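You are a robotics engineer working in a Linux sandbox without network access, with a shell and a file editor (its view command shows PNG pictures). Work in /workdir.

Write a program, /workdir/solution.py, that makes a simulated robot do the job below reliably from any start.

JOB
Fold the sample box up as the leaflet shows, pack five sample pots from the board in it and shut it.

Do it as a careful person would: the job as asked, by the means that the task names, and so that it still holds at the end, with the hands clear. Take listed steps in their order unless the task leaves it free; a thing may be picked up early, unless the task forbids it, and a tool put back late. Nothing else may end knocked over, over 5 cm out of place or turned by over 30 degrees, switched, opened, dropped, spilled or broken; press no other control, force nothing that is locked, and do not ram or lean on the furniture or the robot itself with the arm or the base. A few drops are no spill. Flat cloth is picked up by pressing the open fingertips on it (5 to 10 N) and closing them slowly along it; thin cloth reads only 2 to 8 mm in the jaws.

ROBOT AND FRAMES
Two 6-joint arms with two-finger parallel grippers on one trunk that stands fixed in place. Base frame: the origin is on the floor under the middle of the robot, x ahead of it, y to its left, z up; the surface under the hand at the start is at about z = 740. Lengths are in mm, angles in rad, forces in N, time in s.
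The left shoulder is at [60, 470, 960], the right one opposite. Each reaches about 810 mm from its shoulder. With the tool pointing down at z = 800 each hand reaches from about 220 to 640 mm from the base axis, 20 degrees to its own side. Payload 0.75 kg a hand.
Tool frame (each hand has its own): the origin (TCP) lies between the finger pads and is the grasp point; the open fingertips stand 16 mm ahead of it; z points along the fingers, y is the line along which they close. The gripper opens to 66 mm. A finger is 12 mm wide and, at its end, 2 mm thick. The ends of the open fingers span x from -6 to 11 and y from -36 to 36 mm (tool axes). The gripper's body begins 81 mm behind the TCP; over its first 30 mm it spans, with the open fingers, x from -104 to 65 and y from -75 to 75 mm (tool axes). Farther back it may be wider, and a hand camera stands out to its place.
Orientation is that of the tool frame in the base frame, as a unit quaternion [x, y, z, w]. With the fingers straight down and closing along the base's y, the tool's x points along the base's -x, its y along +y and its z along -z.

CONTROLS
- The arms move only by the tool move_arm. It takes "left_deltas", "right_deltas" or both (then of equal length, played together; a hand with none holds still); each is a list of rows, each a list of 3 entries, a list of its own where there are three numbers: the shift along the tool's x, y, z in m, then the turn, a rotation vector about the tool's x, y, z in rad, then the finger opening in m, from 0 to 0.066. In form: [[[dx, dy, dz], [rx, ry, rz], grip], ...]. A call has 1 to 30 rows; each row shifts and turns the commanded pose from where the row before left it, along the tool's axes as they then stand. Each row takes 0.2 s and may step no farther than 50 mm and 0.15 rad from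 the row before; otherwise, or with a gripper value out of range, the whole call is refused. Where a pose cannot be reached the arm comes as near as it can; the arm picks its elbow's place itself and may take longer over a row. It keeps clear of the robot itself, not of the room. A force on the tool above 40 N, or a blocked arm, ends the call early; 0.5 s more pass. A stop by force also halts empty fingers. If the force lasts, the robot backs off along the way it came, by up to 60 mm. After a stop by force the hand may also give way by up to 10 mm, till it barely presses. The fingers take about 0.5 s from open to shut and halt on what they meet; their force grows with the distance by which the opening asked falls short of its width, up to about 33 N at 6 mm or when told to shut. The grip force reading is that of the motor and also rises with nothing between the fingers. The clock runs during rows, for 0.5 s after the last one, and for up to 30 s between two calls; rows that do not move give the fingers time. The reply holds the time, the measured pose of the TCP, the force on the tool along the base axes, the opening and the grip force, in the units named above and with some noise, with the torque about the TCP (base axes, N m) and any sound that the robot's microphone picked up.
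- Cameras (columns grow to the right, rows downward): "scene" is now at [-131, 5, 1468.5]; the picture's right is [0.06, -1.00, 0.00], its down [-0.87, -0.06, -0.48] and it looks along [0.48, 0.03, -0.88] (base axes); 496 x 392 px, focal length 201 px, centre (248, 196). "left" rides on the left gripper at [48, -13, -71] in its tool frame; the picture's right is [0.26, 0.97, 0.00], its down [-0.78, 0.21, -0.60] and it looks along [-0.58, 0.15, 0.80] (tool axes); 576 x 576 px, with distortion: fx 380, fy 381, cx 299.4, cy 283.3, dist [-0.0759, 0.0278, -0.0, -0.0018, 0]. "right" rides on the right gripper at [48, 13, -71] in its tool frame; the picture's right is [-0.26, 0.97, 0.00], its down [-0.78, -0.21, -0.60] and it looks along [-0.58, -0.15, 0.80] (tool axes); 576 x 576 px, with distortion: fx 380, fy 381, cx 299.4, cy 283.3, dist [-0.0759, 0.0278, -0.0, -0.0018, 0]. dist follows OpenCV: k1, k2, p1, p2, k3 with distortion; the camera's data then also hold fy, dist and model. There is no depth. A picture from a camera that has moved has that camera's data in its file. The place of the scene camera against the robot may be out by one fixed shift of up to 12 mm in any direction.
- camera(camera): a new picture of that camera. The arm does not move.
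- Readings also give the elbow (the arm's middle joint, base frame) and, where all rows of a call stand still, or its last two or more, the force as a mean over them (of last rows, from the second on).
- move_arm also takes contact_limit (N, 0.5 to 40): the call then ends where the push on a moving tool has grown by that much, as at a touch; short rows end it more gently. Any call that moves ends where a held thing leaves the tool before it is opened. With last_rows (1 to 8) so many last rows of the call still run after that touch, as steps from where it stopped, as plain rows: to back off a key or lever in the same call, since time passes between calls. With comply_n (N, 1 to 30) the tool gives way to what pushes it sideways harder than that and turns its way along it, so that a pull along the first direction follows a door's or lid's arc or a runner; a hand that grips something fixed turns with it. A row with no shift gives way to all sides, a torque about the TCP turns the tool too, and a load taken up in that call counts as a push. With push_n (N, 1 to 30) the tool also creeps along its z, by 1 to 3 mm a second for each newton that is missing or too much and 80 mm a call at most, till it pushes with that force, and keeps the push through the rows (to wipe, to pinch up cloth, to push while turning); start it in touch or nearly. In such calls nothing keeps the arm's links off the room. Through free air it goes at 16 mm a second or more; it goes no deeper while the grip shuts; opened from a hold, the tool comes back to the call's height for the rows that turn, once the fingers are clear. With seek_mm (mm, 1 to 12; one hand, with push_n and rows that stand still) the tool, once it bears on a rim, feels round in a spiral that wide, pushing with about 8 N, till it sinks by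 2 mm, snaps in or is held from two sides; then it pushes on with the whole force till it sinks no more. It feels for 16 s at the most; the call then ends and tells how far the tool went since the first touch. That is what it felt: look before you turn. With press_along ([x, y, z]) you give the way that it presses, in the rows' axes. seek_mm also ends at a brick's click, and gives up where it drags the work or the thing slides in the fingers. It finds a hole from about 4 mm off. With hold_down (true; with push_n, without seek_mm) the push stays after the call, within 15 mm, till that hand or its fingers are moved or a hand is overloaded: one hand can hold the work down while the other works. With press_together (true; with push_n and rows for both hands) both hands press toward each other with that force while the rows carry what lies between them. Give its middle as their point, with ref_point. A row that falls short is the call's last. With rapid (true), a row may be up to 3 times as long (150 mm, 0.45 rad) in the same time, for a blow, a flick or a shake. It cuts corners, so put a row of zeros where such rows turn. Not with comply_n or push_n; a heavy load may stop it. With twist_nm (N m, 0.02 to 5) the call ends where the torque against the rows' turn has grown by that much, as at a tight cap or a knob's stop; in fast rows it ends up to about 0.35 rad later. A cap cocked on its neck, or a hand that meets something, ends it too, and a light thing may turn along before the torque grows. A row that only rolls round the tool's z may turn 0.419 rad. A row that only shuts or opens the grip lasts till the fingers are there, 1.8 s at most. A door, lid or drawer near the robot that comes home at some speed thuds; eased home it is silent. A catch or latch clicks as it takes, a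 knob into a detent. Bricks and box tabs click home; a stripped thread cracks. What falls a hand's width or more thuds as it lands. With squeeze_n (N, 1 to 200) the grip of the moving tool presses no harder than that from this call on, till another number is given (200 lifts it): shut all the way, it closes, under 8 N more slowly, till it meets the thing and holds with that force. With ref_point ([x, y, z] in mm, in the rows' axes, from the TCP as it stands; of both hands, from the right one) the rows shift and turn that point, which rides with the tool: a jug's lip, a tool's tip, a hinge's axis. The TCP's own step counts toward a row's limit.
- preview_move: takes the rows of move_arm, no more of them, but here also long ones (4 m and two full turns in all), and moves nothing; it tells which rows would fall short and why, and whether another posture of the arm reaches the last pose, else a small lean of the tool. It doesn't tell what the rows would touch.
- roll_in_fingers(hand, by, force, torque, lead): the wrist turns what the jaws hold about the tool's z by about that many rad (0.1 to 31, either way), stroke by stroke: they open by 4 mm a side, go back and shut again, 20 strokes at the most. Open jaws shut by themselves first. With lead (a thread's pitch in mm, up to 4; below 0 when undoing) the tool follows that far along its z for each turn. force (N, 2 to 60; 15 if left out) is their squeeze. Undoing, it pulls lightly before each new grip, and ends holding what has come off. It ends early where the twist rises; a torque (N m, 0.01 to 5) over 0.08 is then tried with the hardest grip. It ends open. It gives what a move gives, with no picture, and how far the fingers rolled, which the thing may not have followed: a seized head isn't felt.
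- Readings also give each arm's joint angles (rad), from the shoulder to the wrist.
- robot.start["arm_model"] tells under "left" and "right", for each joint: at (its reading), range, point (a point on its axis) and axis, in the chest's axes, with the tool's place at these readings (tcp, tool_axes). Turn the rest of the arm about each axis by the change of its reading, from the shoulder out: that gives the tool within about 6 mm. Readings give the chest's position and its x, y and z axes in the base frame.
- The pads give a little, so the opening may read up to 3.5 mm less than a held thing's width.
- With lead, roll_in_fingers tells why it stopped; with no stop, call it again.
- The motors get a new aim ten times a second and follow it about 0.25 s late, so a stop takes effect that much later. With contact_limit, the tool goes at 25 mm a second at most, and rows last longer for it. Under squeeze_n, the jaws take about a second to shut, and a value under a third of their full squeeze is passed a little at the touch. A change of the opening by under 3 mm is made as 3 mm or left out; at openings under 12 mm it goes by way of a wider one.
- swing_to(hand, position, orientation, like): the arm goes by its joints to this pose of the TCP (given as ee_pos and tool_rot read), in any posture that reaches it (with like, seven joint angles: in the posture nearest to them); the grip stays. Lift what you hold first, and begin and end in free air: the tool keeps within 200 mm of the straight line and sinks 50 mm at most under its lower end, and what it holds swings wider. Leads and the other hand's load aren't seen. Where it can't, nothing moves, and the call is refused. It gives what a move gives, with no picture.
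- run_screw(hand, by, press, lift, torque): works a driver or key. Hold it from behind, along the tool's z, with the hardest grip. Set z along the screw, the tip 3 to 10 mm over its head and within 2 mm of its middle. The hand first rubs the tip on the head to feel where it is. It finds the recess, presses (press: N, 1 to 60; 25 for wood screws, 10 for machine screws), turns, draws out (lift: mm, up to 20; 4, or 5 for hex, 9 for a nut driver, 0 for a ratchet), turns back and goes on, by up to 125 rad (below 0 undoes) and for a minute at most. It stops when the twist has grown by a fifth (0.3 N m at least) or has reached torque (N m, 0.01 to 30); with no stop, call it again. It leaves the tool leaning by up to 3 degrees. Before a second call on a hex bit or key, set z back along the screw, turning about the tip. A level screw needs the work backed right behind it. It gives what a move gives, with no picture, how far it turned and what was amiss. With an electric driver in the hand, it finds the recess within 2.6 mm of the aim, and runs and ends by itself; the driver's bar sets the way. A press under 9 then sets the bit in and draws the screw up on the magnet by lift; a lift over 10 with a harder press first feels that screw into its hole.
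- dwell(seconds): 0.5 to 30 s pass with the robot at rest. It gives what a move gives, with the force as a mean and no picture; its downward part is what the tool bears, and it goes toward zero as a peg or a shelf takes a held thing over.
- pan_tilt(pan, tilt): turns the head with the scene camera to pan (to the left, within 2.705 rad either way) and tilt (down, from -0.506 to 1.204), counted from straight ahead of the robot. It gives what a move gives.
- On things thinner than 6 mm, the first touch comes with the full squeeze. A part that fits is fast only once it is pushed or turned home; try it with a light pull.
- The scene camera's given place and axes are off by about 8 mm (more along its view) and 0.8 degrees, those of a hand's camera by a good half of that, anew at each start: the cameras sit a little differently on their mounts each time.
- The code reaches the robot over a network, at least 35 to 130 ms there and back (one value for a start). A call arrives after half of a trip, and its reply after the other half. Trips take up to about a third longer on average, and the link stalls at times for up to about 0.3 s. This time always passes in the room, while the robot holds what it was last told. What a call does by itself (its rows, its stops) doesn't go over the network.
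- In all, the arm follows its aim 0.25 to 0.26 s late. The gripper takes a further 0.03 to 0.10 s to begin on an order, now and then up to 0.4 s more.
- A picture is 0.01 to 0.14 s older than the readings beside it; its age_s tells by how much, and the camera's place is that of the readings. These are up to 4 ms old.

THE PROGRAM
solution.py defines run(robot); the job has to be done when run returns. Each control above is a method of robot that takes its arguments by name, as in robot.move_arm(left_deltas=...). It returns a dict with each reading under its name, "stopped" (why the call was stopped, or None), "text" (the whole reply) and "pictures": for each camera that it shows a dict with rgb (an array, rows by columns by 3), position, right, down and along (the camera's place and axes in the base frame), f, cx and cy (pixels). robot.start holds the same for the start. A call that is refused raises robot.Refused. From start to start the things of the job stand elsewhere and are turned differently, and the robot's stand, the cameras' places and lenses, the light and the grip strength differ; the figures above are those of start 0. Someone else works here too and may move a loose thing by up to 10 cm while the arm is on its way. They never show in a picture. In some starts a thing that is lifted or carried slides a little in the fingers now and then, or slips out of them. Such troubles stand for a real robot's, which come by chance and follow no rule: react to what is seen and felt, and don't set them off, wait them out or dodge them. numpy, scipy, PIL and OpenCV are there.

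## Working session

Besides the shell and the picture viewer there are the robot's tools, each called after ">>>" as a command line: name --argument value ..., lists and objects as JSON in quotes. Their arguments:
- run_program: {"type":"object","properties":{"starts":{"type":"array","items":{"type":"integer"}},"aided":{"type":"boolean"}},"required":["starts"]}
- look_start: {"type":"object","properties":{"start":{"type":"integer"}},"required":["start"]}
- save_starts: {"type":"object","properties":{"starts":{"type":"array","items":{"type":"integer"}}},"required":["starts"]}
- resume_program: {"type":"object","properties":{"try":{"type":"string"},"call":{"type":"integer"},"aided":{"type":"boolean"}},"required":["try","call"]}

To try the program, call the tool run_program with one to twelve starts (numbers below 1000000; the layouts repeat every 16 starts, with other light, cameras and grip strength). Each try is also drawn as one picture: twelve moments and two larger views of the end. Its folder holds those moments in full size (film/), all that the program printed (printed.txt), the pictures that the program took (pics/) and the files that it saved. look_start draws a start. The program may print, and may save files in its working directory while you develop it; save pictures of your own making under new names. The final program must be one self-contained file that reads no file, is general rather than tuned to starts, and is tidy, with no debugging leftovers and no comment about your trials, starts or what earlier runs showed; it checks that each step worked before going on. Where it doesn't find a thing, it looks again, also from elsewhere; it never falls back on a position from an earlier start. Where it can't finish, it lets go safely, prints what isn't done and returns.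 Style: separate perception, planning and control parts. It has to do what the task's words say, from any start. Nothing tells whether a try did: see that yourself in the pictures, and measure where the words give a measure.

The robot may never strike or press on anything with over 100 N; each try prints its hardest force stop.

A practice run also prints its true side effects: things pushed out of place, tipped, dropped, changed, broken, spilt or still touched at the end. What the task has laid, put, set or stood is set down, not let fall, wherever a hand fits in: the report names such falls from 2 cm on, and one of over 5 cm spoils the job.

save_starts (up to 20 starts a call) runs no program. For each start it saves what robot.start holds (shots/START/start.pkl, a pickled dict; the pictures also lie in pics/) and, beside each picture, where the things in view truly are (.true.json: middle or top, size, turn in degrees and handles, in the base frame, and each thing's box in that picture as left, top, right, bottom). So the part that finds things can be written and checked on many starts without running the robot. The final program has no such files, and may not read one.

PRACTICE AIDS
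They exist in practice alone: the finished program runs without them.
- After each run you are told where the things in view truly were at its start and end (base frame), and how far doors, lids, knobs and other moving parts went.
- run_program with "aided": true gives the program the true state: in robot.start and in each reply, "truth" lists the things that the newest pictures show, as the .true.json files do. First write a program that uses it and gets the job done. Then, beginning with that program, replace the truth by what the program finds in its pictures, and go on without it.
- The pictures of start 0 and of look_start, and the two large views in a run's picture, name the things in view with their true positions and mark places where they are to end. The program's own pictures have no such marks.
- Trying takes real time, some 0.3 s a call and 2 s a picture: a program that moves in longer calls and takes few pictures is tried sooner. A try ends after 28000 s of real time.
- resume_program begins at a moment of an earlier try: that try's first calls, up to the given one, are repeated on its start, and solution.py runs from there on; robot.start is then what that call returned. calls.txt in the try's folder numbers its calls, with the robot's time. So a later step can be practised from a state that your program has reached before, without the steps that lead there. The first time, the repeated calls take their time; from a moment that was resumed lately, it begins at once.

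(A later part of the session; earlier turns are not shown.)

```bash
cd /workdir; for r in 047 048 049; do echo "## $r"; grep -v "fit \|plan " runs/${r}_*/out.txt | cut -c1-130 | sed 's/^ *//' ; done
```

```text
## 047
runs/047_start0/out.txt:== survey call 34 t 106 409,206,-19 
runs/047_start0/out.txt:   station [344.  457.8 -18.1] | 409,206,-19 
runs/047_start0/out.txt:   held 0.0 | 409,206,-19 
runs/047_start0/out.txt:== before right side call 44 t 138 361,390,-25 
runs/047_start0/out.txt:   seat -2.0 | 361,390,-25 
runs/047_start0/out.txt:   rock 55.1 38.6 40.5 | 363,387,-24 
runs/047_start0/out.txt:   rock 53.1 39.6 40.5 | 362,388,-25 
runs/047_start0/out.txt:   rock 50.8 40.9 40.5 | 359,390,-25 
runs/047_start0/out.txt:   rock 47.5 40.6 40.5 | 357,391,-25 
runs/047_start0/out.txt:   rock 45.9 39.6 40.5 | 357,394,-26 
runs/047_start0/out.txt:Traceback (most recent call last):
runs/047_start0/out.txt:  File "solution.py", line 1894, in do
runs/047_start0/out.txt:    f(*a);s.mark(name)
runs/047_start0/out.txt:    ~^^^^
runs/047_start0/out.txt:  File "solution.py", line 1739, in fold_flap
runs/047_start0/out.txt:    bias = self.prise(plan, strokes)
runs/047_start0/out.txt:  File "solution.py", line 1734, in prise
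runs/047_start0/out.txt:    raise Trouble('the edge keeps slipping off the finger')
runs/047_start0/out.txt:<run_path>.Trouble: the edge keeps slipping off the finger
runs/047_start0/out.txt:
runs/047_start7/out.txt:== survey call 35 t 105 404,277,-96 
runs/047_start7/out.txt:   seat -2.0 | 404,277,-96 
runs/047_start7/out.txt:   rock 52.8 46.1 40.5 | 404,278,-97 LS:41
runs/047_start7/out.txt:   rock 49.6 43.5 37.8 | 405,277,-96 LS:59
runs/047_start7/out.txt:   shut 2.2 | 404,271,-96 LS:57
runs/047_start7/out.txt:   crease [-56.  -0.   3.] err [-7.   1.3  4.2] F [-2.  1. 19.] 23.4 | 406,277,-96 LS:141 LFE:-8 LBE:-8
runs/047_start7/out.txt:   peak | 406,277,-96 LS:145 LFE:-19 LBE:-19
runs/047_start7/out.txt:== left side call 67 t 184 405,274,-96 LS:85 LFE:-6 LBE:-6
runs/047_start7/out.txt:   seat -1.5 | 405,274,-96 
runs/047_start7/out.txt:   rock 56.0 45.4 40.5 | 405,274,-96 RS:40
runs/047_start7/out.txt:   rock 45.1 43.2 37.8 | 406,279,-97 RS:58
runs/047_start7/out.txt:   shut 1.9 | 407,278,-96 
runs/047_start7/out.txt:   crease [55.  0.  3.] err [ 7.5 -1.4  3.8] F [ 2. -2. 16.] 24.0 | 406,275,-96 RS:141 RFE:-8 RBE:-9
runs/047_start7/out.txt:   peak | 406,275,-96 RS:143 RFE:-15 RBE:-16
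runs/047_start7/out.txt:== right side call 100 t 258 407,278,-96 RS:85 RFE:-2 RBE:-3
runs/047_start7/out.txt:   swept 2.2 | 409,274,-99 RS:88 RFE:52
runs/047_start7/out.txt:   back | 410,278,-99 RS:85 RFE:27
runs/047_start7/out.txt:   swept 2.2 | 407,276,-99 RS:90 RFE:107
runs/047_start7/out.txt:   back | 412,279,-98 RS:85 RFE:61
runs/047_start7/out.txt:   swept 3.5 | 409,280,-99 RS:78 RFE:144
runs/047_start7/out.txt:   back | 416,277,-98 RFE:85
runs/047_start7/out.txt:== right front ear call 119 t 312 416,277,-98 
runs/047_start7/out.txt:   swept 2.9 | 416,272,-98 RS:90 RBE:62
runs/047_start7/out.txt:   back | 417,282,-99 RS:85 RBE:33
runs/047_start7/out.txt:   swept 2.2 | 419,279,-99 RS:90 RBE:114
runs/047_start7/out.txt:   back | 413,282,-101 RS:85 RBE:65
runs/047_start7/out.txt:   swept 2.2 | 406,277,-95 RS:80 RBE:142
runs/047_start7/out.txt:   back | 397,273,-95 RBE:84
runs/047_start7/out.txt:== right back ear call 139 t 376 397,273,-95 
runs/047_start7/out.txt:   swept 2.2 | 397,279,-95 LS:90 LFE:56
runs/047_start7/out.txt:   back | 399,271,-95 LS:85 LFE:29
runs/047_start7/out.txt:   swept 2.6 | 397,274,-94 LS:87 LFE:105
runs/047_start7/out.txt:   back | 396,272,-95 LS:85 LFE:60
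runs/047_start7/out.txt:   swept 2.6 | 393,271,-94 LS:81 LFE:144
runs/047_start7/out.txt:   back | 393,271,-95 LS:74 LFE:85
runs/047_start7/out.txt:== left front ear call 158 t 432 393,271,-95 
runs/047_start7/out.txt:   swept 2.2 | 395,274,-95 LS:90 LBE:56
runs/047_start7/out.txt:   back | 394,263,-94 LS:86 LBE:29
runs/047_start7/out.txt:   swept 2.2 | 386,266,-95 LS:89 LBE:106
runs/047_start7/out.txt:   back | 387,261,-94 LS:85 LBE:60
runs/047_start7/out.txt:   swept 3.2 | 383,264,-95 LS:79 LBE:147
runs/047_start7/out.txt:   back | 386,264,-93 LS:77 LBE:87
runs/047_start7/out.txt:== left back ear call 177 t 488 386,264,-93 
runs/047_start7/out.txt:   station [ 456.7  341.  -167.5] | 386,264,-93 
runs/047_start7/out.txt:   held 1.9 | 386,265,-93 
runs/047_start7/out.txt:== before inner wall call 187 t 513 461,333,-168 
runs/047_start7/out.txt:   seat -2.0 | 461,333,-168 
runs/047_start7/out.txt:   rock 55.0 36.8 36.7 | 460,335,-168 
runs/047_start7/out.txt:   rock 47.4 44.8 36.7 | 461,336,-168 WT:3 IW:39
runs/047_start7/out.txt:   rock 43.5 42.2 35.6 | 461,336,-168 IW:55
runs/047_start7/out.txt:   rock 40.3 37.8 33.9 | 461,336,-168 IW:68
runs/047_start7/out.txt:   shut 1.9 | 463,335,-167 WT:5 IW:53
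runs/047_start7/out.txt:   crease [  0. -84.   3.] err [ 0.9 -2.6  1.3] F [-2. -0. 15.] 17.9 | 461,335,-168 WT:12 IW:155
runs/047_start7/out.txt:   peak | 461,335,-168 
runs/047_start7/out.txt:== inner wall call 227 t 609 461,334,-167 WT:2 IW:92
runs/047_start7/out.txt:   station [ 456.   339.2 -166.8] | 461,334,-167 
runs/047_start7/out.txt:   seat -2.0 | 462,336,-167 
runs/047_start7/out.txt:   rock 55.4 54.1 48.7 | 462,336,-167 FW:40 WT:4 IW:101
runs/047_start7/out.txt:   rock 50.9 49.9 45.6 | 462,336,-167 FW:58 WT:2 IW:92
runs/047_start7/out.txt:   stand [ -0. -80.  46.] err [-1.3 -0.6  2.7] F [ 3. -5.  5.] 65.9 | 464,336,-168 RFE:88 FW:84 IW:89 LFE:
runs/047_start7/out.txt:   rear [  0. -75.  50.] err [0.9 2.5 0.6] F [-3. -3.  2.] 65.9 | 464,336,-168 LFE:88
runs/047_start7/out.txt:   roll [  0. -75.  50.] err [1.3 4.5 1.2] F [-2. -2.  2.] 54.1 | 464,336,-168 FW:87
runs/047_start7/out.txt:   roll [  0. -75.  50.] err [ 2.3  2.2 -0.4] F [-1. -2. -2.] 42.6 | 464,336,-168 FW:84
runs/047_start7/out.txt:   roll [  0. -75.  49.] err [ 1.7  0.1 -1.6] F [ 0. -2. -1.] 39.7 | 464,336,-168 IW:93
runs/047_start7/out.txt:   roll [  0. -75.  48.] err [1.2 0.2 0.3] F [ 5. -1.  5.] 37.1 | 464,336,-168 FW:86 IW:98 LS:80 LFE:91
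runs/047_start7/out.txt:   roll [  0. -75.  47.] err [ 0.9  1.8 -1.7] F [ 3. -0.  4.] 34.2 | 464,336,-168 RS:82 FW:88 IW:112 LS:82
runs/047_start7/out.txt:      255 move_arm l [447.1 399.9 807.9] F[-1.  2. -1.] g39.7 4
runs/047_start7/out.txt:      256 move_arm l [448.2 396.7 806.2] F[-5. -0.  5.] g37.1 3
runs/047_start7/out.txt:      257 move_arm l [449.2 392.5 800.1] F[-3. -0.  4.] g34.2 3
runs/047_start7/out.txt:      258 move_arm l [448.9 393.2 792.5] F[-1.  0.  5.] g28.8 3
runs/047_start7/out.txt:   STOP 258 move_arm stopped in row 3 (left hand): the held thing left the tool; the commanded pose is now
runs/047_start7/out.txt:Traceback (most recent call last):
runs/047_start7/out.txt:  File "solution.py", line 1778, in fold_front
runs/047_start7/out.txt:    self.trace('roll', hand, strokes['roll'].turned(bias), 8, squeeze_n=200)
runs/047_start7/out.txt:    ~~~~~~~~~~^^^^^^^^^^^^^^^^^^^^^^^^^^^^^^^^^^^^^^^^^^^^^^^^^^^^^^^^^^^^^^
runs/047_start7/out.txt:  File "solution.py", line 1901, in trace
runs/047_start7/out.txt:    part=stroke[rows];s.rig.move(hand,part,**kw);F=s.world.box.frame
runs/047_start7/out.txt:                      ~~~~~~~~~~^^^^^^^^^^^^^^^^
runs/047_start7/out.txt:  File "solution.py", line 1578, in move
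runs/047_start7/out.txt:    raise Trouble(f'the {hand} hand was stopped: {self.reading["stopped"]}')
runs/047_start7/out.txt:<run_path>.Trouble: the left hand was stopped: stopped in row 3 (left hand): the held thing left the tool;
runs/047_start7/out.txt:
runs/047_start9/out.txt:== survey call 35 t 117 344,172,-68 
runs/047_start9/out.txt:   station [364.4 173.  -67.9] | 344,172,-68 
runs/047_start9/out.txt:   held 0.0 | 344,172,-68 
runs/047_start9/out.txt:== before left side call 46 t 146 367,166,-68 
runs/047_start9/out.txt:   seat -2.5 | 367,166,-68 
runs/047_start9/out.txt:   rock 48.6 46.4 40.5 | 367,168,-69 LS:41
runs/047_start9/out.txt:   rock 44.5 43.2 37.8 | 368,165,-69 LS:60
runs/047_start9/out.txt:   shut 2.2 | 370,167,-68 LS:57
runs/047_start9/out.txt:   crease [-56.  -0.   3.] err [-5.7  1.9  4.3] F [-4.  1. 23.] 25.3 | 368,168,-69 LS:142 LFE:-10 LBE:-10
runs/047_start9/out.txt:   peak | 368,167,-69 LS:148 LFE:-28 LBE:-28
runs/047_start9/out.txt:== left side call 77 t 220 369,165,-69 LS:87 LFE:-10 LBE:-10
runs/047_start9/out.txt:   station [454.6 240.5 -98.4] | 369,165,-69 
runs/047_start9/out.txt:   held 1.9 | 369,165,-69 
runs/047_start9/out.txt:== before right side call 87 t 243 458,240,-99 
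runs/047_start9/out.txt:   seat -1.5 | 458,240,-99 
runs/047_start9/out.txt:   rock 54.1 37.1 40.5 | 458,240,-99 RS:5
runs/047_start9/out.txt:   rock 46.1 45.1 40.5 | 458,243,-99 RS:43
runs/047_start9/out.txt:   rock 45.1 44.8 37.8 | 458,245,-100 RS:56
runs/047_start9/out.txt:   shut 2.6 | 456,245,-99 
runs/047_start9/out.txt:   crease [56.  0.  3.] err [ 6.7 -1.1  5.2] F [ 1. -5. 17.] 24.3 | 457,239,-99 RS:142 RFE:-10 RBE:-10
runs/047_start9/out.txt:   peak | 457,239,-99 RS:143 RFE:-16 RBE:-16
runs/047_start9/out.txt:== right side call 124 t 333 457,243,-100 RS:85 RFE:-3 RBE:-3
runs/047_start9/out.txt:   swept 2.2 | 460,233,-103 RS:88 RFE:48
runs/047_start9/out.txt:   back | 463,240,-103 RS:85 RFE:25
runs/047_start9/out.txt:   swept 1.9 | 465,235,-106 RS:89 RFE:104
runs/047_start9/out.txt:   back | 461,240,-105 RS:85 RFE:59
runs/047_start9/out.txt:   swept 5.4 | 461,238,-106 RS:76 RFE:146
runs/047_start9/out.txt:   back | 459,242,-105 RS:72 RFE:86
runs/047_start9/out.txt:== right front ear call 143 t 387 459,242,-105 
runs/047_start9/out.txt:   swept 2.9 | 460,238,-105 RS:92 RBE:62
runs/047_start9/out.txt:   back | 464,248,-108 RS:85 RBE:33
runs/047_start9/out.txt:   swept 2.2 | 464,246,-108 RS:92 RBE:115
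runs/047_start9/out.txt:   back | 462,249,-109 RS:85 RBE:66
runs/047_start9/out.txt:   swept 4.5 | 458,245,-105 RS:76 RBE:146
runs/047_start9/out.txt:   back | 448,241,-106 RS:75 RBE:86
runs/047_start9/out.txt:== right back ear call 163 t 451 448,241,-106 
runs/047_start9/out.txt:   swept 2.2 | 448,245,-106 LS:92 LFE:56
runs/047_start9/out.txt:   back | 449,238,-106 LS:87 LFE:30
runs/047_start9/out.txt:   swept 2.6 | 449,240,-105 LS:89 LFE:104
runs/047_start9/out.txt:   back | 448,237,-106 LS:87 LFE:59
runs/047_start9/out.txt:   swept 2.9 | 446,238,-105 LS:80 LFE:143
runs/047_start9/out.txt:   back | 450,239,-106 LS:77 LFE:84
runs/047_start9/out.txt:== left front ear call 182 t 506 450,239,-106 
runs/047_start9/out.txt:   swept 1.9 | 450,241,-106 LS:92 LBE:55
runs/047_start9/out.txt:   back | 447,231,-104 LS:87 LBE:29
runs/047_start9/out.txt:   swept 1.9 | 444,235,-106 LS:90 LBE:109
runs/047_start9/out.txt:   back | 444,231,-104 LS:87 LBE:62
runs/047_start9/out.txt:   swept 2.2 | 442,233,-106 LS:83 LBE:146
runs/047_start9/out.txt:   back | 446,232,-105 LS:79 LBE:86
runs/047_start9/out.txt:== left back ear call 201 t 561 446,232,-105 
runs/047_start9/out.txt:   station [ 531.2  247.6 -144.4] | 446,232,-105 
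runs/047_start9/out.txt:   held 1.9 | 446,231,-105 
runs/047_start9/out.txt:== before inner wall call 211 t 584 533,243,-145 
runs/047_start9/out.txt:   seat -2.0 | 533,243,-145 
runs/047_start9/out.txt:   rock 47.4 44.8 36.7 | 533,243,-145 WT:3 IW:38
runs/047_start9/out.txt:   rock 43.8 42.6 35.6 | 534,243,-145 IW:53
runs/047_start9/out.txt:   rock 40.3 38.4 33.9 | 535,242,-145 IW:64
runs/047_start9/out.txt:   shut 2.2 | 536,244,-145 WT:6 IW:52
runs/047_start9/out.txt:   crease [ -0. -84.   3.] err [-2.4 -1.6  0.9] F [-3.  4. 13.] 17.0 | 533,246,-145 WT:15 IW:155
runs/047_start9/out.txt:   peak | 533,246,-145 
runs/047_start9/out.txt:== inner wall call 247 t 672 531,245,-145 WT:5 IW:92
runs/047_start9/out.txt:   station [ 452.2  367.9 -194.5] | 531,245,-145 
runs/047_start9/out.txt:   held 1.9 | 531,245,-145 RS:72
runs/047_start9/out.txt:== before front wall call 258 t 704 452,364,165 
runs/047_start9/out.txt:   seat -2.0 | 454,366,165 
runs/047_start9/out.txt:   rock 63.4 53.8 48.7 | 454,366,165 FW:40 WT:7 IW:99
runs/047_start9/out.txt:   rock 51.8 49.6 45.6 | 454,366,165 FW:59 WT:5 IW:92
runs/047_start9/out.txt:   stand [ -0. -80.  46.] err [0.8 1.  0.5] F [-1. -4. -2.] 65.9 | 455,366,165 RFE:110 FW:91 IW:83 LFE:94
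runs/047_start9/out.txt:   rear [ -0. -75.  50.] err [-1.   2.2 -0.4] F [ 3. -2.  1.] 65.9 | 455,366,165 LFE:103
runs/047_start9/out.txt:   roll [ -0. -75.  50.] err [-0.9  2.8  0.4] F [ 3. -1.  3.] 54.7 | 455,366,165 RFE:108 FW:93 LFE:106
runs/047_start9/out.txt:   roll [ -0. -75.  50.] err [ 0.2  1.3 -0.3] F [-6. -5. -2.] 42.6 | 455,366,165 RS:78 RFE:95 FW:91 LFE:94
runs/047_start9/out.txt:   roll [ -0. -75.  49.] err [ 0.9 -0.8 -1.8] F [-4. -3. -1.] 39.7 | 455,366,165 RFE:92 IW:86 LFE:91
runs/047_start9/out.txt:   roll [ -0. -75.  48.] err [ 1.1 -2.   1.2] F [-5. -2.  4.] 37.1 | 455,366,165 IW:91
runs/047_start9/out.txt:   roll [ -0. -75.  47.] err [ 1.3 -2.   4.9] F [ 1. -0.  7.] 35.2 | 455,366,165 RS:80 IW:99
runs/047_start9/out.txt:   roll [ -0. -75.  38.] err [ 0.3 -0.8  8.8] F [ 7.  1. 24.] 32.6 | 455,366,165 RFE:90 IW:105
runs/047_start9/out.txt:   roll [ -0. -75.  31.] err [ 0.3  1.7 13. ] F [13.  3. 33.] 31.0 | 455,366,165 WT:8 IW:109 LFE:90
runs/047_start9/out.txt:      288 move_arm l [469.8 422.6 807.4] F[-1.  0.  7.] g35.2 3
runs/047_start9/out.txt:      289 move_arm l [470.9 423.6 802.3] F[-7.  1. 24.] g32.6 3
runs/047_start9/out.txt:      290 move_arm l [471.2 424.6 799.5] F[-13.   1.  33.] g31.0 3
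runs/047_start9/out.txt:      291 move_arm l [471.9 423.7 796.3] F[ 1. -0.  3.] g32.6 3
runs/047_start9/out.txt:   STOP 291 move_arm stopped in row 3 (left hand): the force on the tool passed its limit at 40 N (the rea
runs/047_start9/out.txt:Traceback (most recent call last):
runs/047_start9/out.txt:  File "solution.py", line 1778, in fold_front
runs/047_start9/out.txt:    self.trace('roll', hand, strokes['roll'].turned(bias), 8, squeeze_n=200)
runs/047_start9/out.txt:    ~~~~~~~~~~^^^^^^^^^^^^^^^^^^^^^^^^^^^^^^^^^^^^^^^^^^^^^^^^^^^^^^^^^^^^^^
runs/047_start9/out.txt:  File "solution.py", line 1901, in trace
runs/047_start9/out.txt:    part=stroke[rows];s.rig.move(hand,part,**kw);F=s.world.box.frame
runs/047_start9/out.txt:                      ~~~~~~~~~~^^^^^^^^^^^^^^^^
runs/047_start9/out.txt:  File "solution.py", line 1578, in move
runs/047_start9/out.txt:    raise Trouble(f'the {hand} hand was stopped: {self.reading["stopped"]}')
runs/047_start9/out.txt:<run_path>.Trouble: the left hand was stopped: stopped in row 3 (left hand): the force on the tool passed 
runs/047_start9/out.txt:
## 048
## 049grep: runs/048_*/out.txt: No such file or directory
grep: runs/049_*/out.txt: No such file or directory
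```

```bash
cd /workdir && grep -h "fit \|plan " runs/047_start0/out.txt; sed -n '48,66p' runs/047_start0/log.txt | cut -c1-100; grep -h "plan " runs/047_start7/out.txt runs/047_start9/out.txt | tr -s ' ' | tr '\n' ';'
```

```text
   fit 37 l 0 0.32 [ 0.  -0.2  1. ] 
   fit 44 l 54 0.92 [-0.1 -0.8  0.2] 
  plan right side left 4 8.0
   fit 47 l 0 0.87 [ 0.5 -0.  -0.1] 
48 move_arm l [482.6 337.3 766.1] F[ 6. -0. -3.] g65.7 7
49 move_arm l [480.  339.  760.5] F[-7.  3. 24.] g64.4 6
50 move_arm l [480.  339.  760.4] F[-4.  3. 22.] g64.4 1
51 move_arm l [479.6 339.2 760.1] F[-1.  1. 15.] g64.7 1
52 move_arm l [479.2 339.3 759.7] F[-1.  1. 13.] g64.7 1
53 move_arm l [479.  339.6 759.2] F[-0.  0. 12.] g64.7 1
54 move_arm l [479.1 339.5 759.2] F[-1.  2. 12.] g65.0 1
55 move_arm l [479.  339.6 759. ] F[ 1.  1. 13.] g65.0 1
56 move_arm l [478.2 340.4 758.9] F[ 5. -2. 14.] g55.1 7
57 move_arm l [463.  351.5 770. ] F[ 0.  1. 15.] g38.9 14
58 dwell  0
59 move_arm l [481.5 339.9 761. ] F[-5.  1. 16.] g64.7 15
60 move_arm l [478.3 341.1 758.9] F[ 4. -1. 13.] g53.1 7
61 move_arm l [464.1 351.1 770.7] F[ 6. -0. 10.] g39.9 14
62 dwell  0
63 move_arm l [481.  339.9 760.8] F[-6.  2. 14.] g65.0 15
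64 move_arm l [478.3 341.  758.9] F[ 5. -2. 11.] g50.8 7
65 move_arm l [464.7 351.1 771. ] F[ 4. -0. 11.] g41.2 14
66 dwell  0
 plan left side left 20 0.0; plan right side left 15 0.0; plan right front ear left 20 0.0; plan right back ear left 20 0.0; plan left front ear left 20 0.0; plan left back ear left 20 0.0; plan inner wall left 8 4.0; plan front wall left 6 0.0; plan left side left 1 4.0; plan right side left 16 4.0; plan right front ear left 20 0.0; plan right back ear left 20 0.0; plan left front ear left 20 0.0; plan left back ear left 20 0.0; plan inner wall left 8 4.0; plan front wall left 8 0.0;
```

```bash
cd /workdir; ls; wc -l src/*.py dev/*.py; cat mk.sh; ls runs | tail -8
```

```text
cam.py
dev
edgeres.py
errfit.py
errfit2.py
fing.py
fing2.py
flatfit.py
geo_truth.py
ident.py
ident2.py
ident3.py
ident4.py
kin0.py
lay.py
mk.sh
mm.py
mont.py
mosaic.py
pics
rect.py
runs
servo.py
shape.py
shots
solution.py
src
start0
tmp
   423 src/a_base.py
   474 src/b_vision.py
   559 src/c_plan.py
   141 src/d_control.py
   231 src/e_job.py
    56 dev/ab.py
    30 dev/collect.py
    28 dev/e1.py
     9 dev/e10.py
    24 dev/e2.py
    20 dev/e3.py
    26 dev/e4.py
    22 dev/e5.py
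    15 dev/e6.py
    19 dev/e7.py
    17 dev/e8.py
    19 dev/e9.py
   101 dev/h.py
   131 dev/lib0.py
   110 dev/lib1.py
    18 dev/x1.py
    36 dev/x2.py
     6 dev/x3.py
  2515 total
#!/bin/bash
cd /workdir; cat src/a_base.py src/b_vision.py src/c_plan.py src/d_control.py src/e_job.py dev/h.py "$@" > solution.py; python -c "exec(open('solution.py').read())"
042_start7
043_start7
044_start7
045_start7
046_start7
047_start0
047_start7
047_start9
```

```bash
cd /workdir; cat src/a_base.py
```

```text
"""Fold a roll-end sample box, pack five pots in it and shut it.

Parts: geometry, models (arms, hands, box), perception, planning, control, and the job itself.
Lengths are in mm. Joint angles are in rad, all other angles in degrees. The box frame has its origin on the table
under the middle of the base panel, Y toward the lid and X to the right as seen from the front wall.
"""
import functools
import itertools
from dataclasses import dataclass, field, replace

import cv2
import numpy as np
from scipy.ndimage import map_coordinates
from scipy.sparse import coo_matrix
from scipy.sparse.csgraph import dijkstra
from scipy.spatial.distance import cdist
from scipy.spatial.transform import Rotation, Slerp


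class Trouble(Exception):
    """A step cannot go on as it was planned."""


# ======================================================================================================================
# Geometry
# ======================================================================================================================

X, Y, Z = np.eye(3)


def sind(angle):
    return np.sin(np.radians(angle))


def cosd(angle):
    return np.cos(np.radians(angle))


def unit(v):
    v = np.asarray(v, float)
    return v / np.maximum(np.linalg.norm(v, axis=-1, keepdims=True), 1e-12)


def spin(axis, angle):
    """Rotation matrices about coordinate axis 0, 1 or 2 for any array of angles in rad."""
    angle = np.asarray(angle, float)
    i, j = (axis + 1) % 3, (axis + 2) % 3
    rot = np.zeros(angle.shape + (3, 3))
    rot[..., axis, axis] = 1
    rot[..., i, i] = rot[..., j, j] = np.cos(angle)
    rot[..., j, i] = np.sin(angle)
    rot[..., i, j] = -rot[..., j, i]
    return rot


def turn(axis, degrees):
    return spin(axis, np.radians(degrees))


def from_rotvec(v):
    return cv2.Rodrigues(np.asarray(v, float))[0]


def to_rotvec(rot):
    return Rotation.from_matrix(rot).as_rotvec()


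def rotate(rot, v):
    return (rot @ np.asarray(v, float)[..., None])[..., 0]


def wrap(degrees):
    return (degrees + 180.0) % 360.0 - 180.0


def vectors(x, y, z):
    return np.stack(np.broadcast_arrays(x, y, z), axis=-1).astype(float)


def ramp(start, end, step):
    """Even values after start, up to and with end, at most step apart."""
    start, end = np.asarray(start, float), np.asarray(end, float)
    count = max(1, int(np.ceil(np.linalg.norm(end - start) / step)))
    return np.linspace(start, end, count + 1)[1:]


def polyline(points, step):
    points = np.asarray(points, float)
    return np.concatenate([points[:1]] + [ramp(a, b, step) for a, b in zip(points, points[1:])])


@dataclass
class Frame:
    origin: np.ndarray
    rot: np.ndarray

    @staticmethod
    def flat(x, y, yaw, z=0.0):
        return Frame(np.array([x, y, z], float), turn(2, yaw))

    @staticmethod
    def of_step(step):
        """The frame that is shifted by the first three numbers and turned by the last three."""
        return Frame(np.array(step[:3], float), from_rotvec(np.radians(step[3:])))

    def __matmul__(self, inner):
        return Frame(self.out(inner.origin), self.rot @ inner.rot)

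    def inverse(self):
        return Frame(self.into(np.zeros(3)), self.rot.T)

    def out(self, points):
        return np.asarray(points, float) @ self.rot.T + self.origin

    def into(self, points):
        return (np.asarray(points, float) - self.origin) @ self.rot


@dataclass
class Solid:
    """A block whose upright edges may be rounded off, up to a cylinder."""
    frame: Frame
    half: tuple
    rounding: float = 0.0

    def distance(self, points):
        beyond = np.abs(self.frame.into(points)) - self.half
        flat = beyond[..., :2] + self.rounding
        side = np.hypot(*np.moveaxis(np.maximum(flat, 0), -1, 0)) + np.minimum(flat.max(-1), 0) - self.rounding
        top = beyond[..., 2]
        return np.hypot(np.maximum(side, 0), np.maximum(top, 0)) + np.minimum(np.maximum(side, top), 0)

    def hides(self, eye, points, margin=0.0):
        start = self.frame.into(eye)
        ray = self.frame.into(points) - start + 1e-9
        half = np.add(self.half, margin)
        one, other = (-half - start) / ray, (half - start) / ray
        return np.maximum(np.minimum(one, other).max(-1), 0) < np.minimum(np.maximum(one, other).min(-1), 1)


# ======================================================================================================================
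# Models: arms and hands
# ======================================================================================================================

HANDS = ('left', 'right')
OTHER = {'left': 'right', 'right': 'left'}
TABLE_Z = 740.0
SHOULDER = {'left': np.array([60.0, 470.0, 960.0]), 'right': np.array([60.0, -470.0, 960.0])}
UPPER_ARM, FOREARM, WRIST_TO_TCP = np.array([59.5, 0.0, 300.0]), 300.0, 199.8
JOINT_RANGE = np.array([[-3.054, 3.054], [-1.815, 1.2217], [0.3, 3.107], [-3.054, 3.054], [0.25, 2.199], [-3.054, 3.054]])
JOINT_STIFFNESS = np.array([75.0, 262.0, 330.0, 70.0, 145.0, 18.0])
FULL_GAP, TIP_AHEAD = 66.0, 16.0
TABLE = Solid(Frame.flat(510, 200, 0, TABLE_Z), (290, 500, 100))
PLINTH = Solid(Frame.flat(-67, 0, 0, 805), (250, 700, 33))


class Arm:
    """Where the links of one arm are, for an array of joint angles."""

    def __init__(self, hand, q):
        q = np.asarray(q, float)
        waist = spin(2, q[..., 0])
        upper = waist @ spin(1, q[..., 1])
        fore = upper @ spin(1, q[..., 2])
        rolled = fore @ spin(2, q[..., 3])
        self.rot = rolled @ spin(1, q[..., 4]) @ spin(2, q[..., 5])
        self.shoulder = np.broadcast_to(SHOULDER[hand], q.shape[:-1] + (3,))
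        self.elbow = self.shoulder + upper @ UPPER_ARM
        self.wrist = self.elbow + fore[..., 2] * FOREARM
        self.tcp = self.wrist + self.rot[..., 2] * WRIST_TO_TCP
        self.axes = np.stack([waist[..., 2], waist[..., 1], waist[..., 1], fore[..., 2], rolled[..., 1],
                              self.rot[..., 2]], axis=-2)
        self.pivots = np.stack([self.shoulder] * 2 + [self.elbow] + [self.wrist] * 3, axis=-2)

    def torques(self, point, force):
        """Joint torques in N m that go with a force at a point of the hand."""
        levers = np.cross(self.axes, point[..., None, :] - self.pivots)
        return (levers * np.asarray(force, float)[..., None, :]).sum(-1) / 1000

    def weight_torques(self):
        fore = self.wrist - self.elbow
        masses = [(0.8, self.shoulder + 0.75 * (self.elbow - self.shoulder), 1), (0.35, self.elbow + 0.35 * fore, 2),
                  (0.42, self.elbow + 0.83 * fore, 3), (0.12, self.wrist + 46 * self.rot[..., 2], 4),
                  (0.75, self.wrist + self.rot @ np.array([-10.0, 0.0, 110.0]), 5)]
        return sum(self.torques(place, -9.81 * mass * Z) * (np.arange(6) <= last) for mass, place, last in masses)

    def balls(self, gap):
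        """Centres of the balls that cover fingers, hand and forearm, in the order of BALL_RADII."""
        hand = hand_balls(gap) @ np.swapaxes(self.rot, -1, -2) + self.tcp[..., None, :]
        fore = self.wrist[..., None, :] + FOREARM_BALLS[:, None] * (self.elbow - self.wrist)[..., None, :]
        return np.concatenate([hand, fore], axis=-2)


def solve_arm(hand, tcp, rot):
    """Joint angles for tool poses, elbow up and wrist bent down. Beyond its length the arm is stretched out."""
    x, y, z = np.moveaxis(tcp - rot[..., 2] * WRIST_TO_TCP - SHOULDER[hand], -1, 0)
    upper, offset = np.linalg.norm(UPPER_ARM), np.arctan2(UPPER_ARM[0], UPPER_ARM[2])
    cosine = np.clip((x * x + y * y + z * z - upper ** 2 - FOREARM ** 2) / (2 * upper * FOREARM), -1, 1)
    bend = np.arccos(cosine)
    waist = np.arctan2(y, x)
    shoulder = np.arctan2(np.hypot(x, y), z) - np.arctan2(FOREARM * np.sin(bend), upper + FOREARM * cosine) - offset
    wrist = np.swapaxes(spin(2, waist) @ spin(1, shoulder + bend + offset), -1, -2) @ rot
    return np.stack([waist, shoulder, bend + offset, np.arctan2(wrist[..., 1, 2], wrist[..., 0, 2]),
                     np.arccos(np.clip(wrist[..., 2, 2], -1, 1)), np.arctan2(wrist[..., 2, 1], -wrist[..., 2, 0])], -1)


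def cover_hand():
    """Balls (x, y, z, radius) in the tool frame, for shut fingers, and the finger that each one rides on."""
    finger = [(x, y, z, r) for xs, y, z, r in [((1, 7), 1.7, 13, 2.6), ((-1, 9), 4, 4, 4), ((-3, 10), 6, -6, 6),
                                               ((-5, 12), 9, -18, 8), ((-10, 3, 16), 13, -33, 10),
                                               ((-16, 2, 19), 16, -48, 12), ((-10, 10), 17, -64, 12)] for x in xs]
    body = [(x, y, -85, 13) for x in (-9, 9) for y in (-64, -43, -21, 0, 21, 43, 64)]
    body += [(x, y, z, 20) for x in (-19, -2) for y in (-13, 13) for z in (-110, -135)]
    body += [(x, y, z, 17) for x, z in ((-97, -113), (-76, -121), (-50, -118)) for y in (-9, 9)]
    body += [(x, y, -84, 14) for x in (32, 52) for y in (-13, 13)]
    body += [(-3, 0, z, 40) for z in (-165, -195)]
    balls = [(x, side * y, z, r) for side in (-1, 1) for x, y, z, r in finger] + body
    return np.array(balls, float), np.repeat([-1.0, 1.0, 0.0], [len(finger), len(finger), len(body)])


HAND_BALLS, BALL_SIDES = cover_hand()
FOREARM_BALLS = np.linspace(0.15, 0.9, 6)
BALL_RADII = np.r_[HAND_BALLS[:, 3], np.full(len(FOREARM_BALLS), 36.0)]
ON_FINGER = np.r_[BALL_SIDES != 0, np.zeros(len(FOREARM_BALLS), bool)]


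def hand_balls(gap):
    return HAND_BALLS[:, :3] + np.multiply.outer(np.asarray(gap, float) / 2, BALL_SIDES)[..., None] * Y


def hand_rot(heading=0.0, tilt=0.0, lean=0.0, flip=1):
    """Fingers down, closing along the heading; the wrist tilts toward the heading and leans to the left of it.

    The finger at flip * y of the tool is the one that lies ahead."""
    upright = np.array([[0.0, flip, 0.0], [flip, 0.0, 0.0], [0.0, 0.0, -1.0]])
    return turn(2, heading) @ turn(1, tilt) @ turn(0, -np.asarray(lean, float)) @ upright


def fingertip(rot, side=0, gap=0.0):
    """In the tool frame, the lowest point of one finger's end (side +-1) or the point between the two (side 0)."""
    return vectors(4 - 5 * np.clip(10 * rot[..., 2, 0], -1, 1), np.multiply(side, gap) / 2, TIP_AHEAD)


@dataclass
class Stroke:
    """Poses of a hand in a row, with the finger gap, the opening to ask for, and the force to exert at the tip."""
    tcp: np.ndarray
    rot: np.ndarray
    tip: np.ndarray
    gap: np.ndarray
    grip: np.ndarray
    force: np.ndarray

    @staticmethod
    def of_tip(points, rot, gap=0.0, side=0, grip=None, force=(0, 0, 0)):
        points, rot = np.atleast_2d(np.asarray(points, float)), np.asarray(rot, float).reshape(-1, 3, 3)
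        count = max(len(points), len(rot), np.size(gap), np.size(grip), len(np.atleast_2d(force)))
        rot, gap = np.broadcast_to(rot, (count, 3, 3)), np.broadcast_to(np.asarray(gap, float), count)
        points = np.broadcast_to(points, (count, 3))
        grip = np.clip(np.broadcast_to(gap if grip is None else grip, count), 0, FULL_GAP)
        return Stroke(points - rotate(rot, fingertip(rot, side, gap)), rot, points, gap, grip,
                      np.broadcast_to(np.asarray(force, float), (count, 3)))

    def __len__(self):
        return len(self.tcp)

    def __add__(self, other):
        return Stroke(*(np.concatenate(pair) for pair in zip(vars(self).values(), vars(other).values())))

    def __getitem__(self, rows):
        rows = [rows] if np.isscalar(rows) else rows
        return Stroke(*(part[rows] for part in vars(self).values()))

    def placed(self, frame):
        return Stroke(frame.out(self.tcp), frame.rot @ self.rot, frame.out(self.tip), self.gap, self.grip,
                      self.force @ frame.rot.T)

    def shifted(self, by):
        return replace(self, tcp=self.tcp + by, tip=self.tip + by)

    def turned(self, rot):
        """The same way of the tip, with the hand turned about it."""
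        return replace(self, tcp=self.tip + (self.tcp - self.tip) @ rot.T, rot=rot @ self.rot)

    def onward(self, by, step):
        """A straight move on from the last pose."""
        shifts = ramp(np.zeros(3), by, step)
        return self[[-1] * len(shifts)].shifted(shifts)

    def pushing(self, force):
        return replace(self, force=np.broadcast_to(np.asarray(force, float), self.force.shape))

    def opened(self, gap):
        return replace(self, gap=np.full(len(self), float(gap)), grip=np.full(len(self), float(gap)))


# ======================================================================================================================
# Models: the box and the things around it
# ======================================================================================================================

CARD = 3.0
SET_SHARE = 0.58
POT_RADIUS, POT_HEIGHT, POT_LID, POT_COUNT = 21.0, 25.0, 9.0, 5
BOARD_HALF = (80.0, 120.0, 4.5)
LEAFLET_SHEET = np.array([(-210, -96.5, 0), (210, -96.5, 0), (210, 40, 265), (-210, 40, 265)])
TAB_SPAN, TAB_LENGTH, SLOT_SPAN, SLOT_ROW = (39, 72), 2.8, (38, 74), (-69.5, -65.5)


@dataclass
class Panel:
    """A panel of the flat blank: its outline, the middle of its crease, and the heading from it to its parent."""
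    parent: str
    crease: tuple
    heading: float
    outline: list

    def __post_init__(self):
        self.outline = np.array(self.outline, float)
        self.frame = Frame.flat(*self.crease, self.heading)
        self.length = -self.frame.into(vectors(*self.outline.T, 0))[:, 0].min()

    def mirrored(self):
        return Panel(self.parent.replace('right', 'left'), (-self.crease[0], self.crease[1]), 180 - self.heading,
                     self.outline[::-1] * (-1, 1))

    def folded(self, angle):
        """The move that takes the flat panel to this angle against its parent."""
        hinge = self.frame.origin + Z * CARD / 2
        rot = self.frame.rot @ turn(1, angle) @ self.frame.rot.T
        return Frame(hinge - rot @ hinge, rot)


def cut_blank():
    def both(half):
        return half + [(-x, y) for x, y in half[::-1]]

    panels = {
        'base': Panel('', (0, 0), 0, both([(101.5, -74), (101.5, 74)])),
        'right side': Panel('base', (101.5, 0), 180, [(101.5, -70.7), (150.8, -70.7), (150.8, 70.8), (101.5, 70.8)]),
        'right front ear': Panel('right side', (126, -70.7), 90,
                                 [(104.2, -70.7), (104.2, -129.8), (139, -129.8), (148.7, -110), (148.7, -70.7)]),
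        'right back ear': Panel('right side', (126, 70.8), -90,
                                [(103.5, 70.8), (148.5, 70.8), (148.5, 108.5), (138.5, 128.6), (103.5, 128.6)]),
        'front wall': Panel('base', (0, -74), 90, both([(102.4, -123.4), (102.4, -74)])),
        'wall top': Panel('front wall', (0, -123.4), 90, both([(98.3, -130.1), (98.5, -123.4)])),
        'inner wall': Panel('wall top', (0, -130.1), 90, both([(96.7, -175.6), (98.3, -130.1)])),
        'back wall': Panel('base', (0, 74), -90, both([(101.3, 74), (101.3, 123.2)])),
        'lid': Panel('back wall', (0, 123.2), -90, both([(96.8, 123.2), (96.8, 261.2)])),
        'right lid wing': Panel('lid', (96.8, 207), 180, [(96.8, 129), (106.5, 133), (115.8, 140.7), (125.7, 153.5),
                                                          (136.4, 174.6), (136.4, 239), (96.8, 253.8)]),
        'lid flap': Panel('lid', (0, 261.5), -90, both([(90.8, 261.5), (79.3, 300)])),
    }
    panels.update({name.replace('right', 'left'): p.mirrored() for name, p in panels.items() if 'right' in name})
    return panels


PANELS = cut_blank()


@dataclass
class Box:
    x: float
    y: float
    yaw: float
    angles: dict = field(default_factory=lambda: dict.fromkeys(list(PANELS)[1:], 0.0))

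    @property
    def frame(self):
        return on_table(self.place)

    @property
    def place(self):
        return np.array([self.x, self.y, self.yaw])

    def at(self, place):
        return Box(*map(float, place), dict(self.angles))

    def bent(self, angles):
        return Box(self.x, self.y, self.yaw, {**self.angles, **angles})

    def panel_frames(self):
        """For each panel, the frame that takes its points in the flat blank to where they now are."""
        frames = {'base': self.frame}
        for name, angle in self.angles.items():
            frames[name] = frames[PANELS[name].parent] @ PANELS[name].folded(angle)
        return frames

    def solids(self):
        result = {}
        for name, frame in self.panel_frames().items():
            low, high = PANELS[name].outline.min(0), PANELS[name].outline.max(0)
            result[name] = Solid(frame @ Frame.flat(*(low + high) / 2, 0, CARD / 2), (*(high - low) / 2, CARD / 2))
        return result

    def raised_solids(self):
        return {name: solid for name, solid in self.solids().items() if solid.frame.origin[2] > TABLE_Z + 1.5 * CARD}

    def rim(self, step):
        """Points along the outlines of all panels."""
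        return np.concatenate([frame.out(polyline(vectors(*np.r_[PANELS[name].outline, PANELS[name].outline[:1]].T,
                                                          CARD / 2), step)[1:])
                               for name, frame in self.panel_frames().items()])


def on_table(place):
    return Frame.flat(*place, TABLE_Z)


def board_solid(place):
    return Solid(on_table(place) @ Frame.flat(0, 0, 0, BOARD_HALF[2]), BOARD_HALF)


def leaflet_solids(place):
    """The leaning sheet and the plate that it stands on."""
    (half, foot, _), (_, top, height) = LEAFLET_SHEET[1:3]
    sheet = Frame(np.array([0, (foot + top) / 2, height / 2]), turn(0, np.degrees(np.arctan2(height, top - foot))))
    return [Solid(on_table(place) @ sheet, (half, np.hypot(height, top - foot) / 2, 2)),
            Solid(on_table(place) @ Frame.flat(0, 0, 0, 10), (half, -foot, 10))]


def pot_solid(foot):
    return Solid(Frame.flat(foot[0], foot[1], 0, foot[2] + POT_HEIGHT / 2), (POT_RADIUS, POT_RADIUS, POT_HEIGHT / 2),
                 POT_RADIUS)
```

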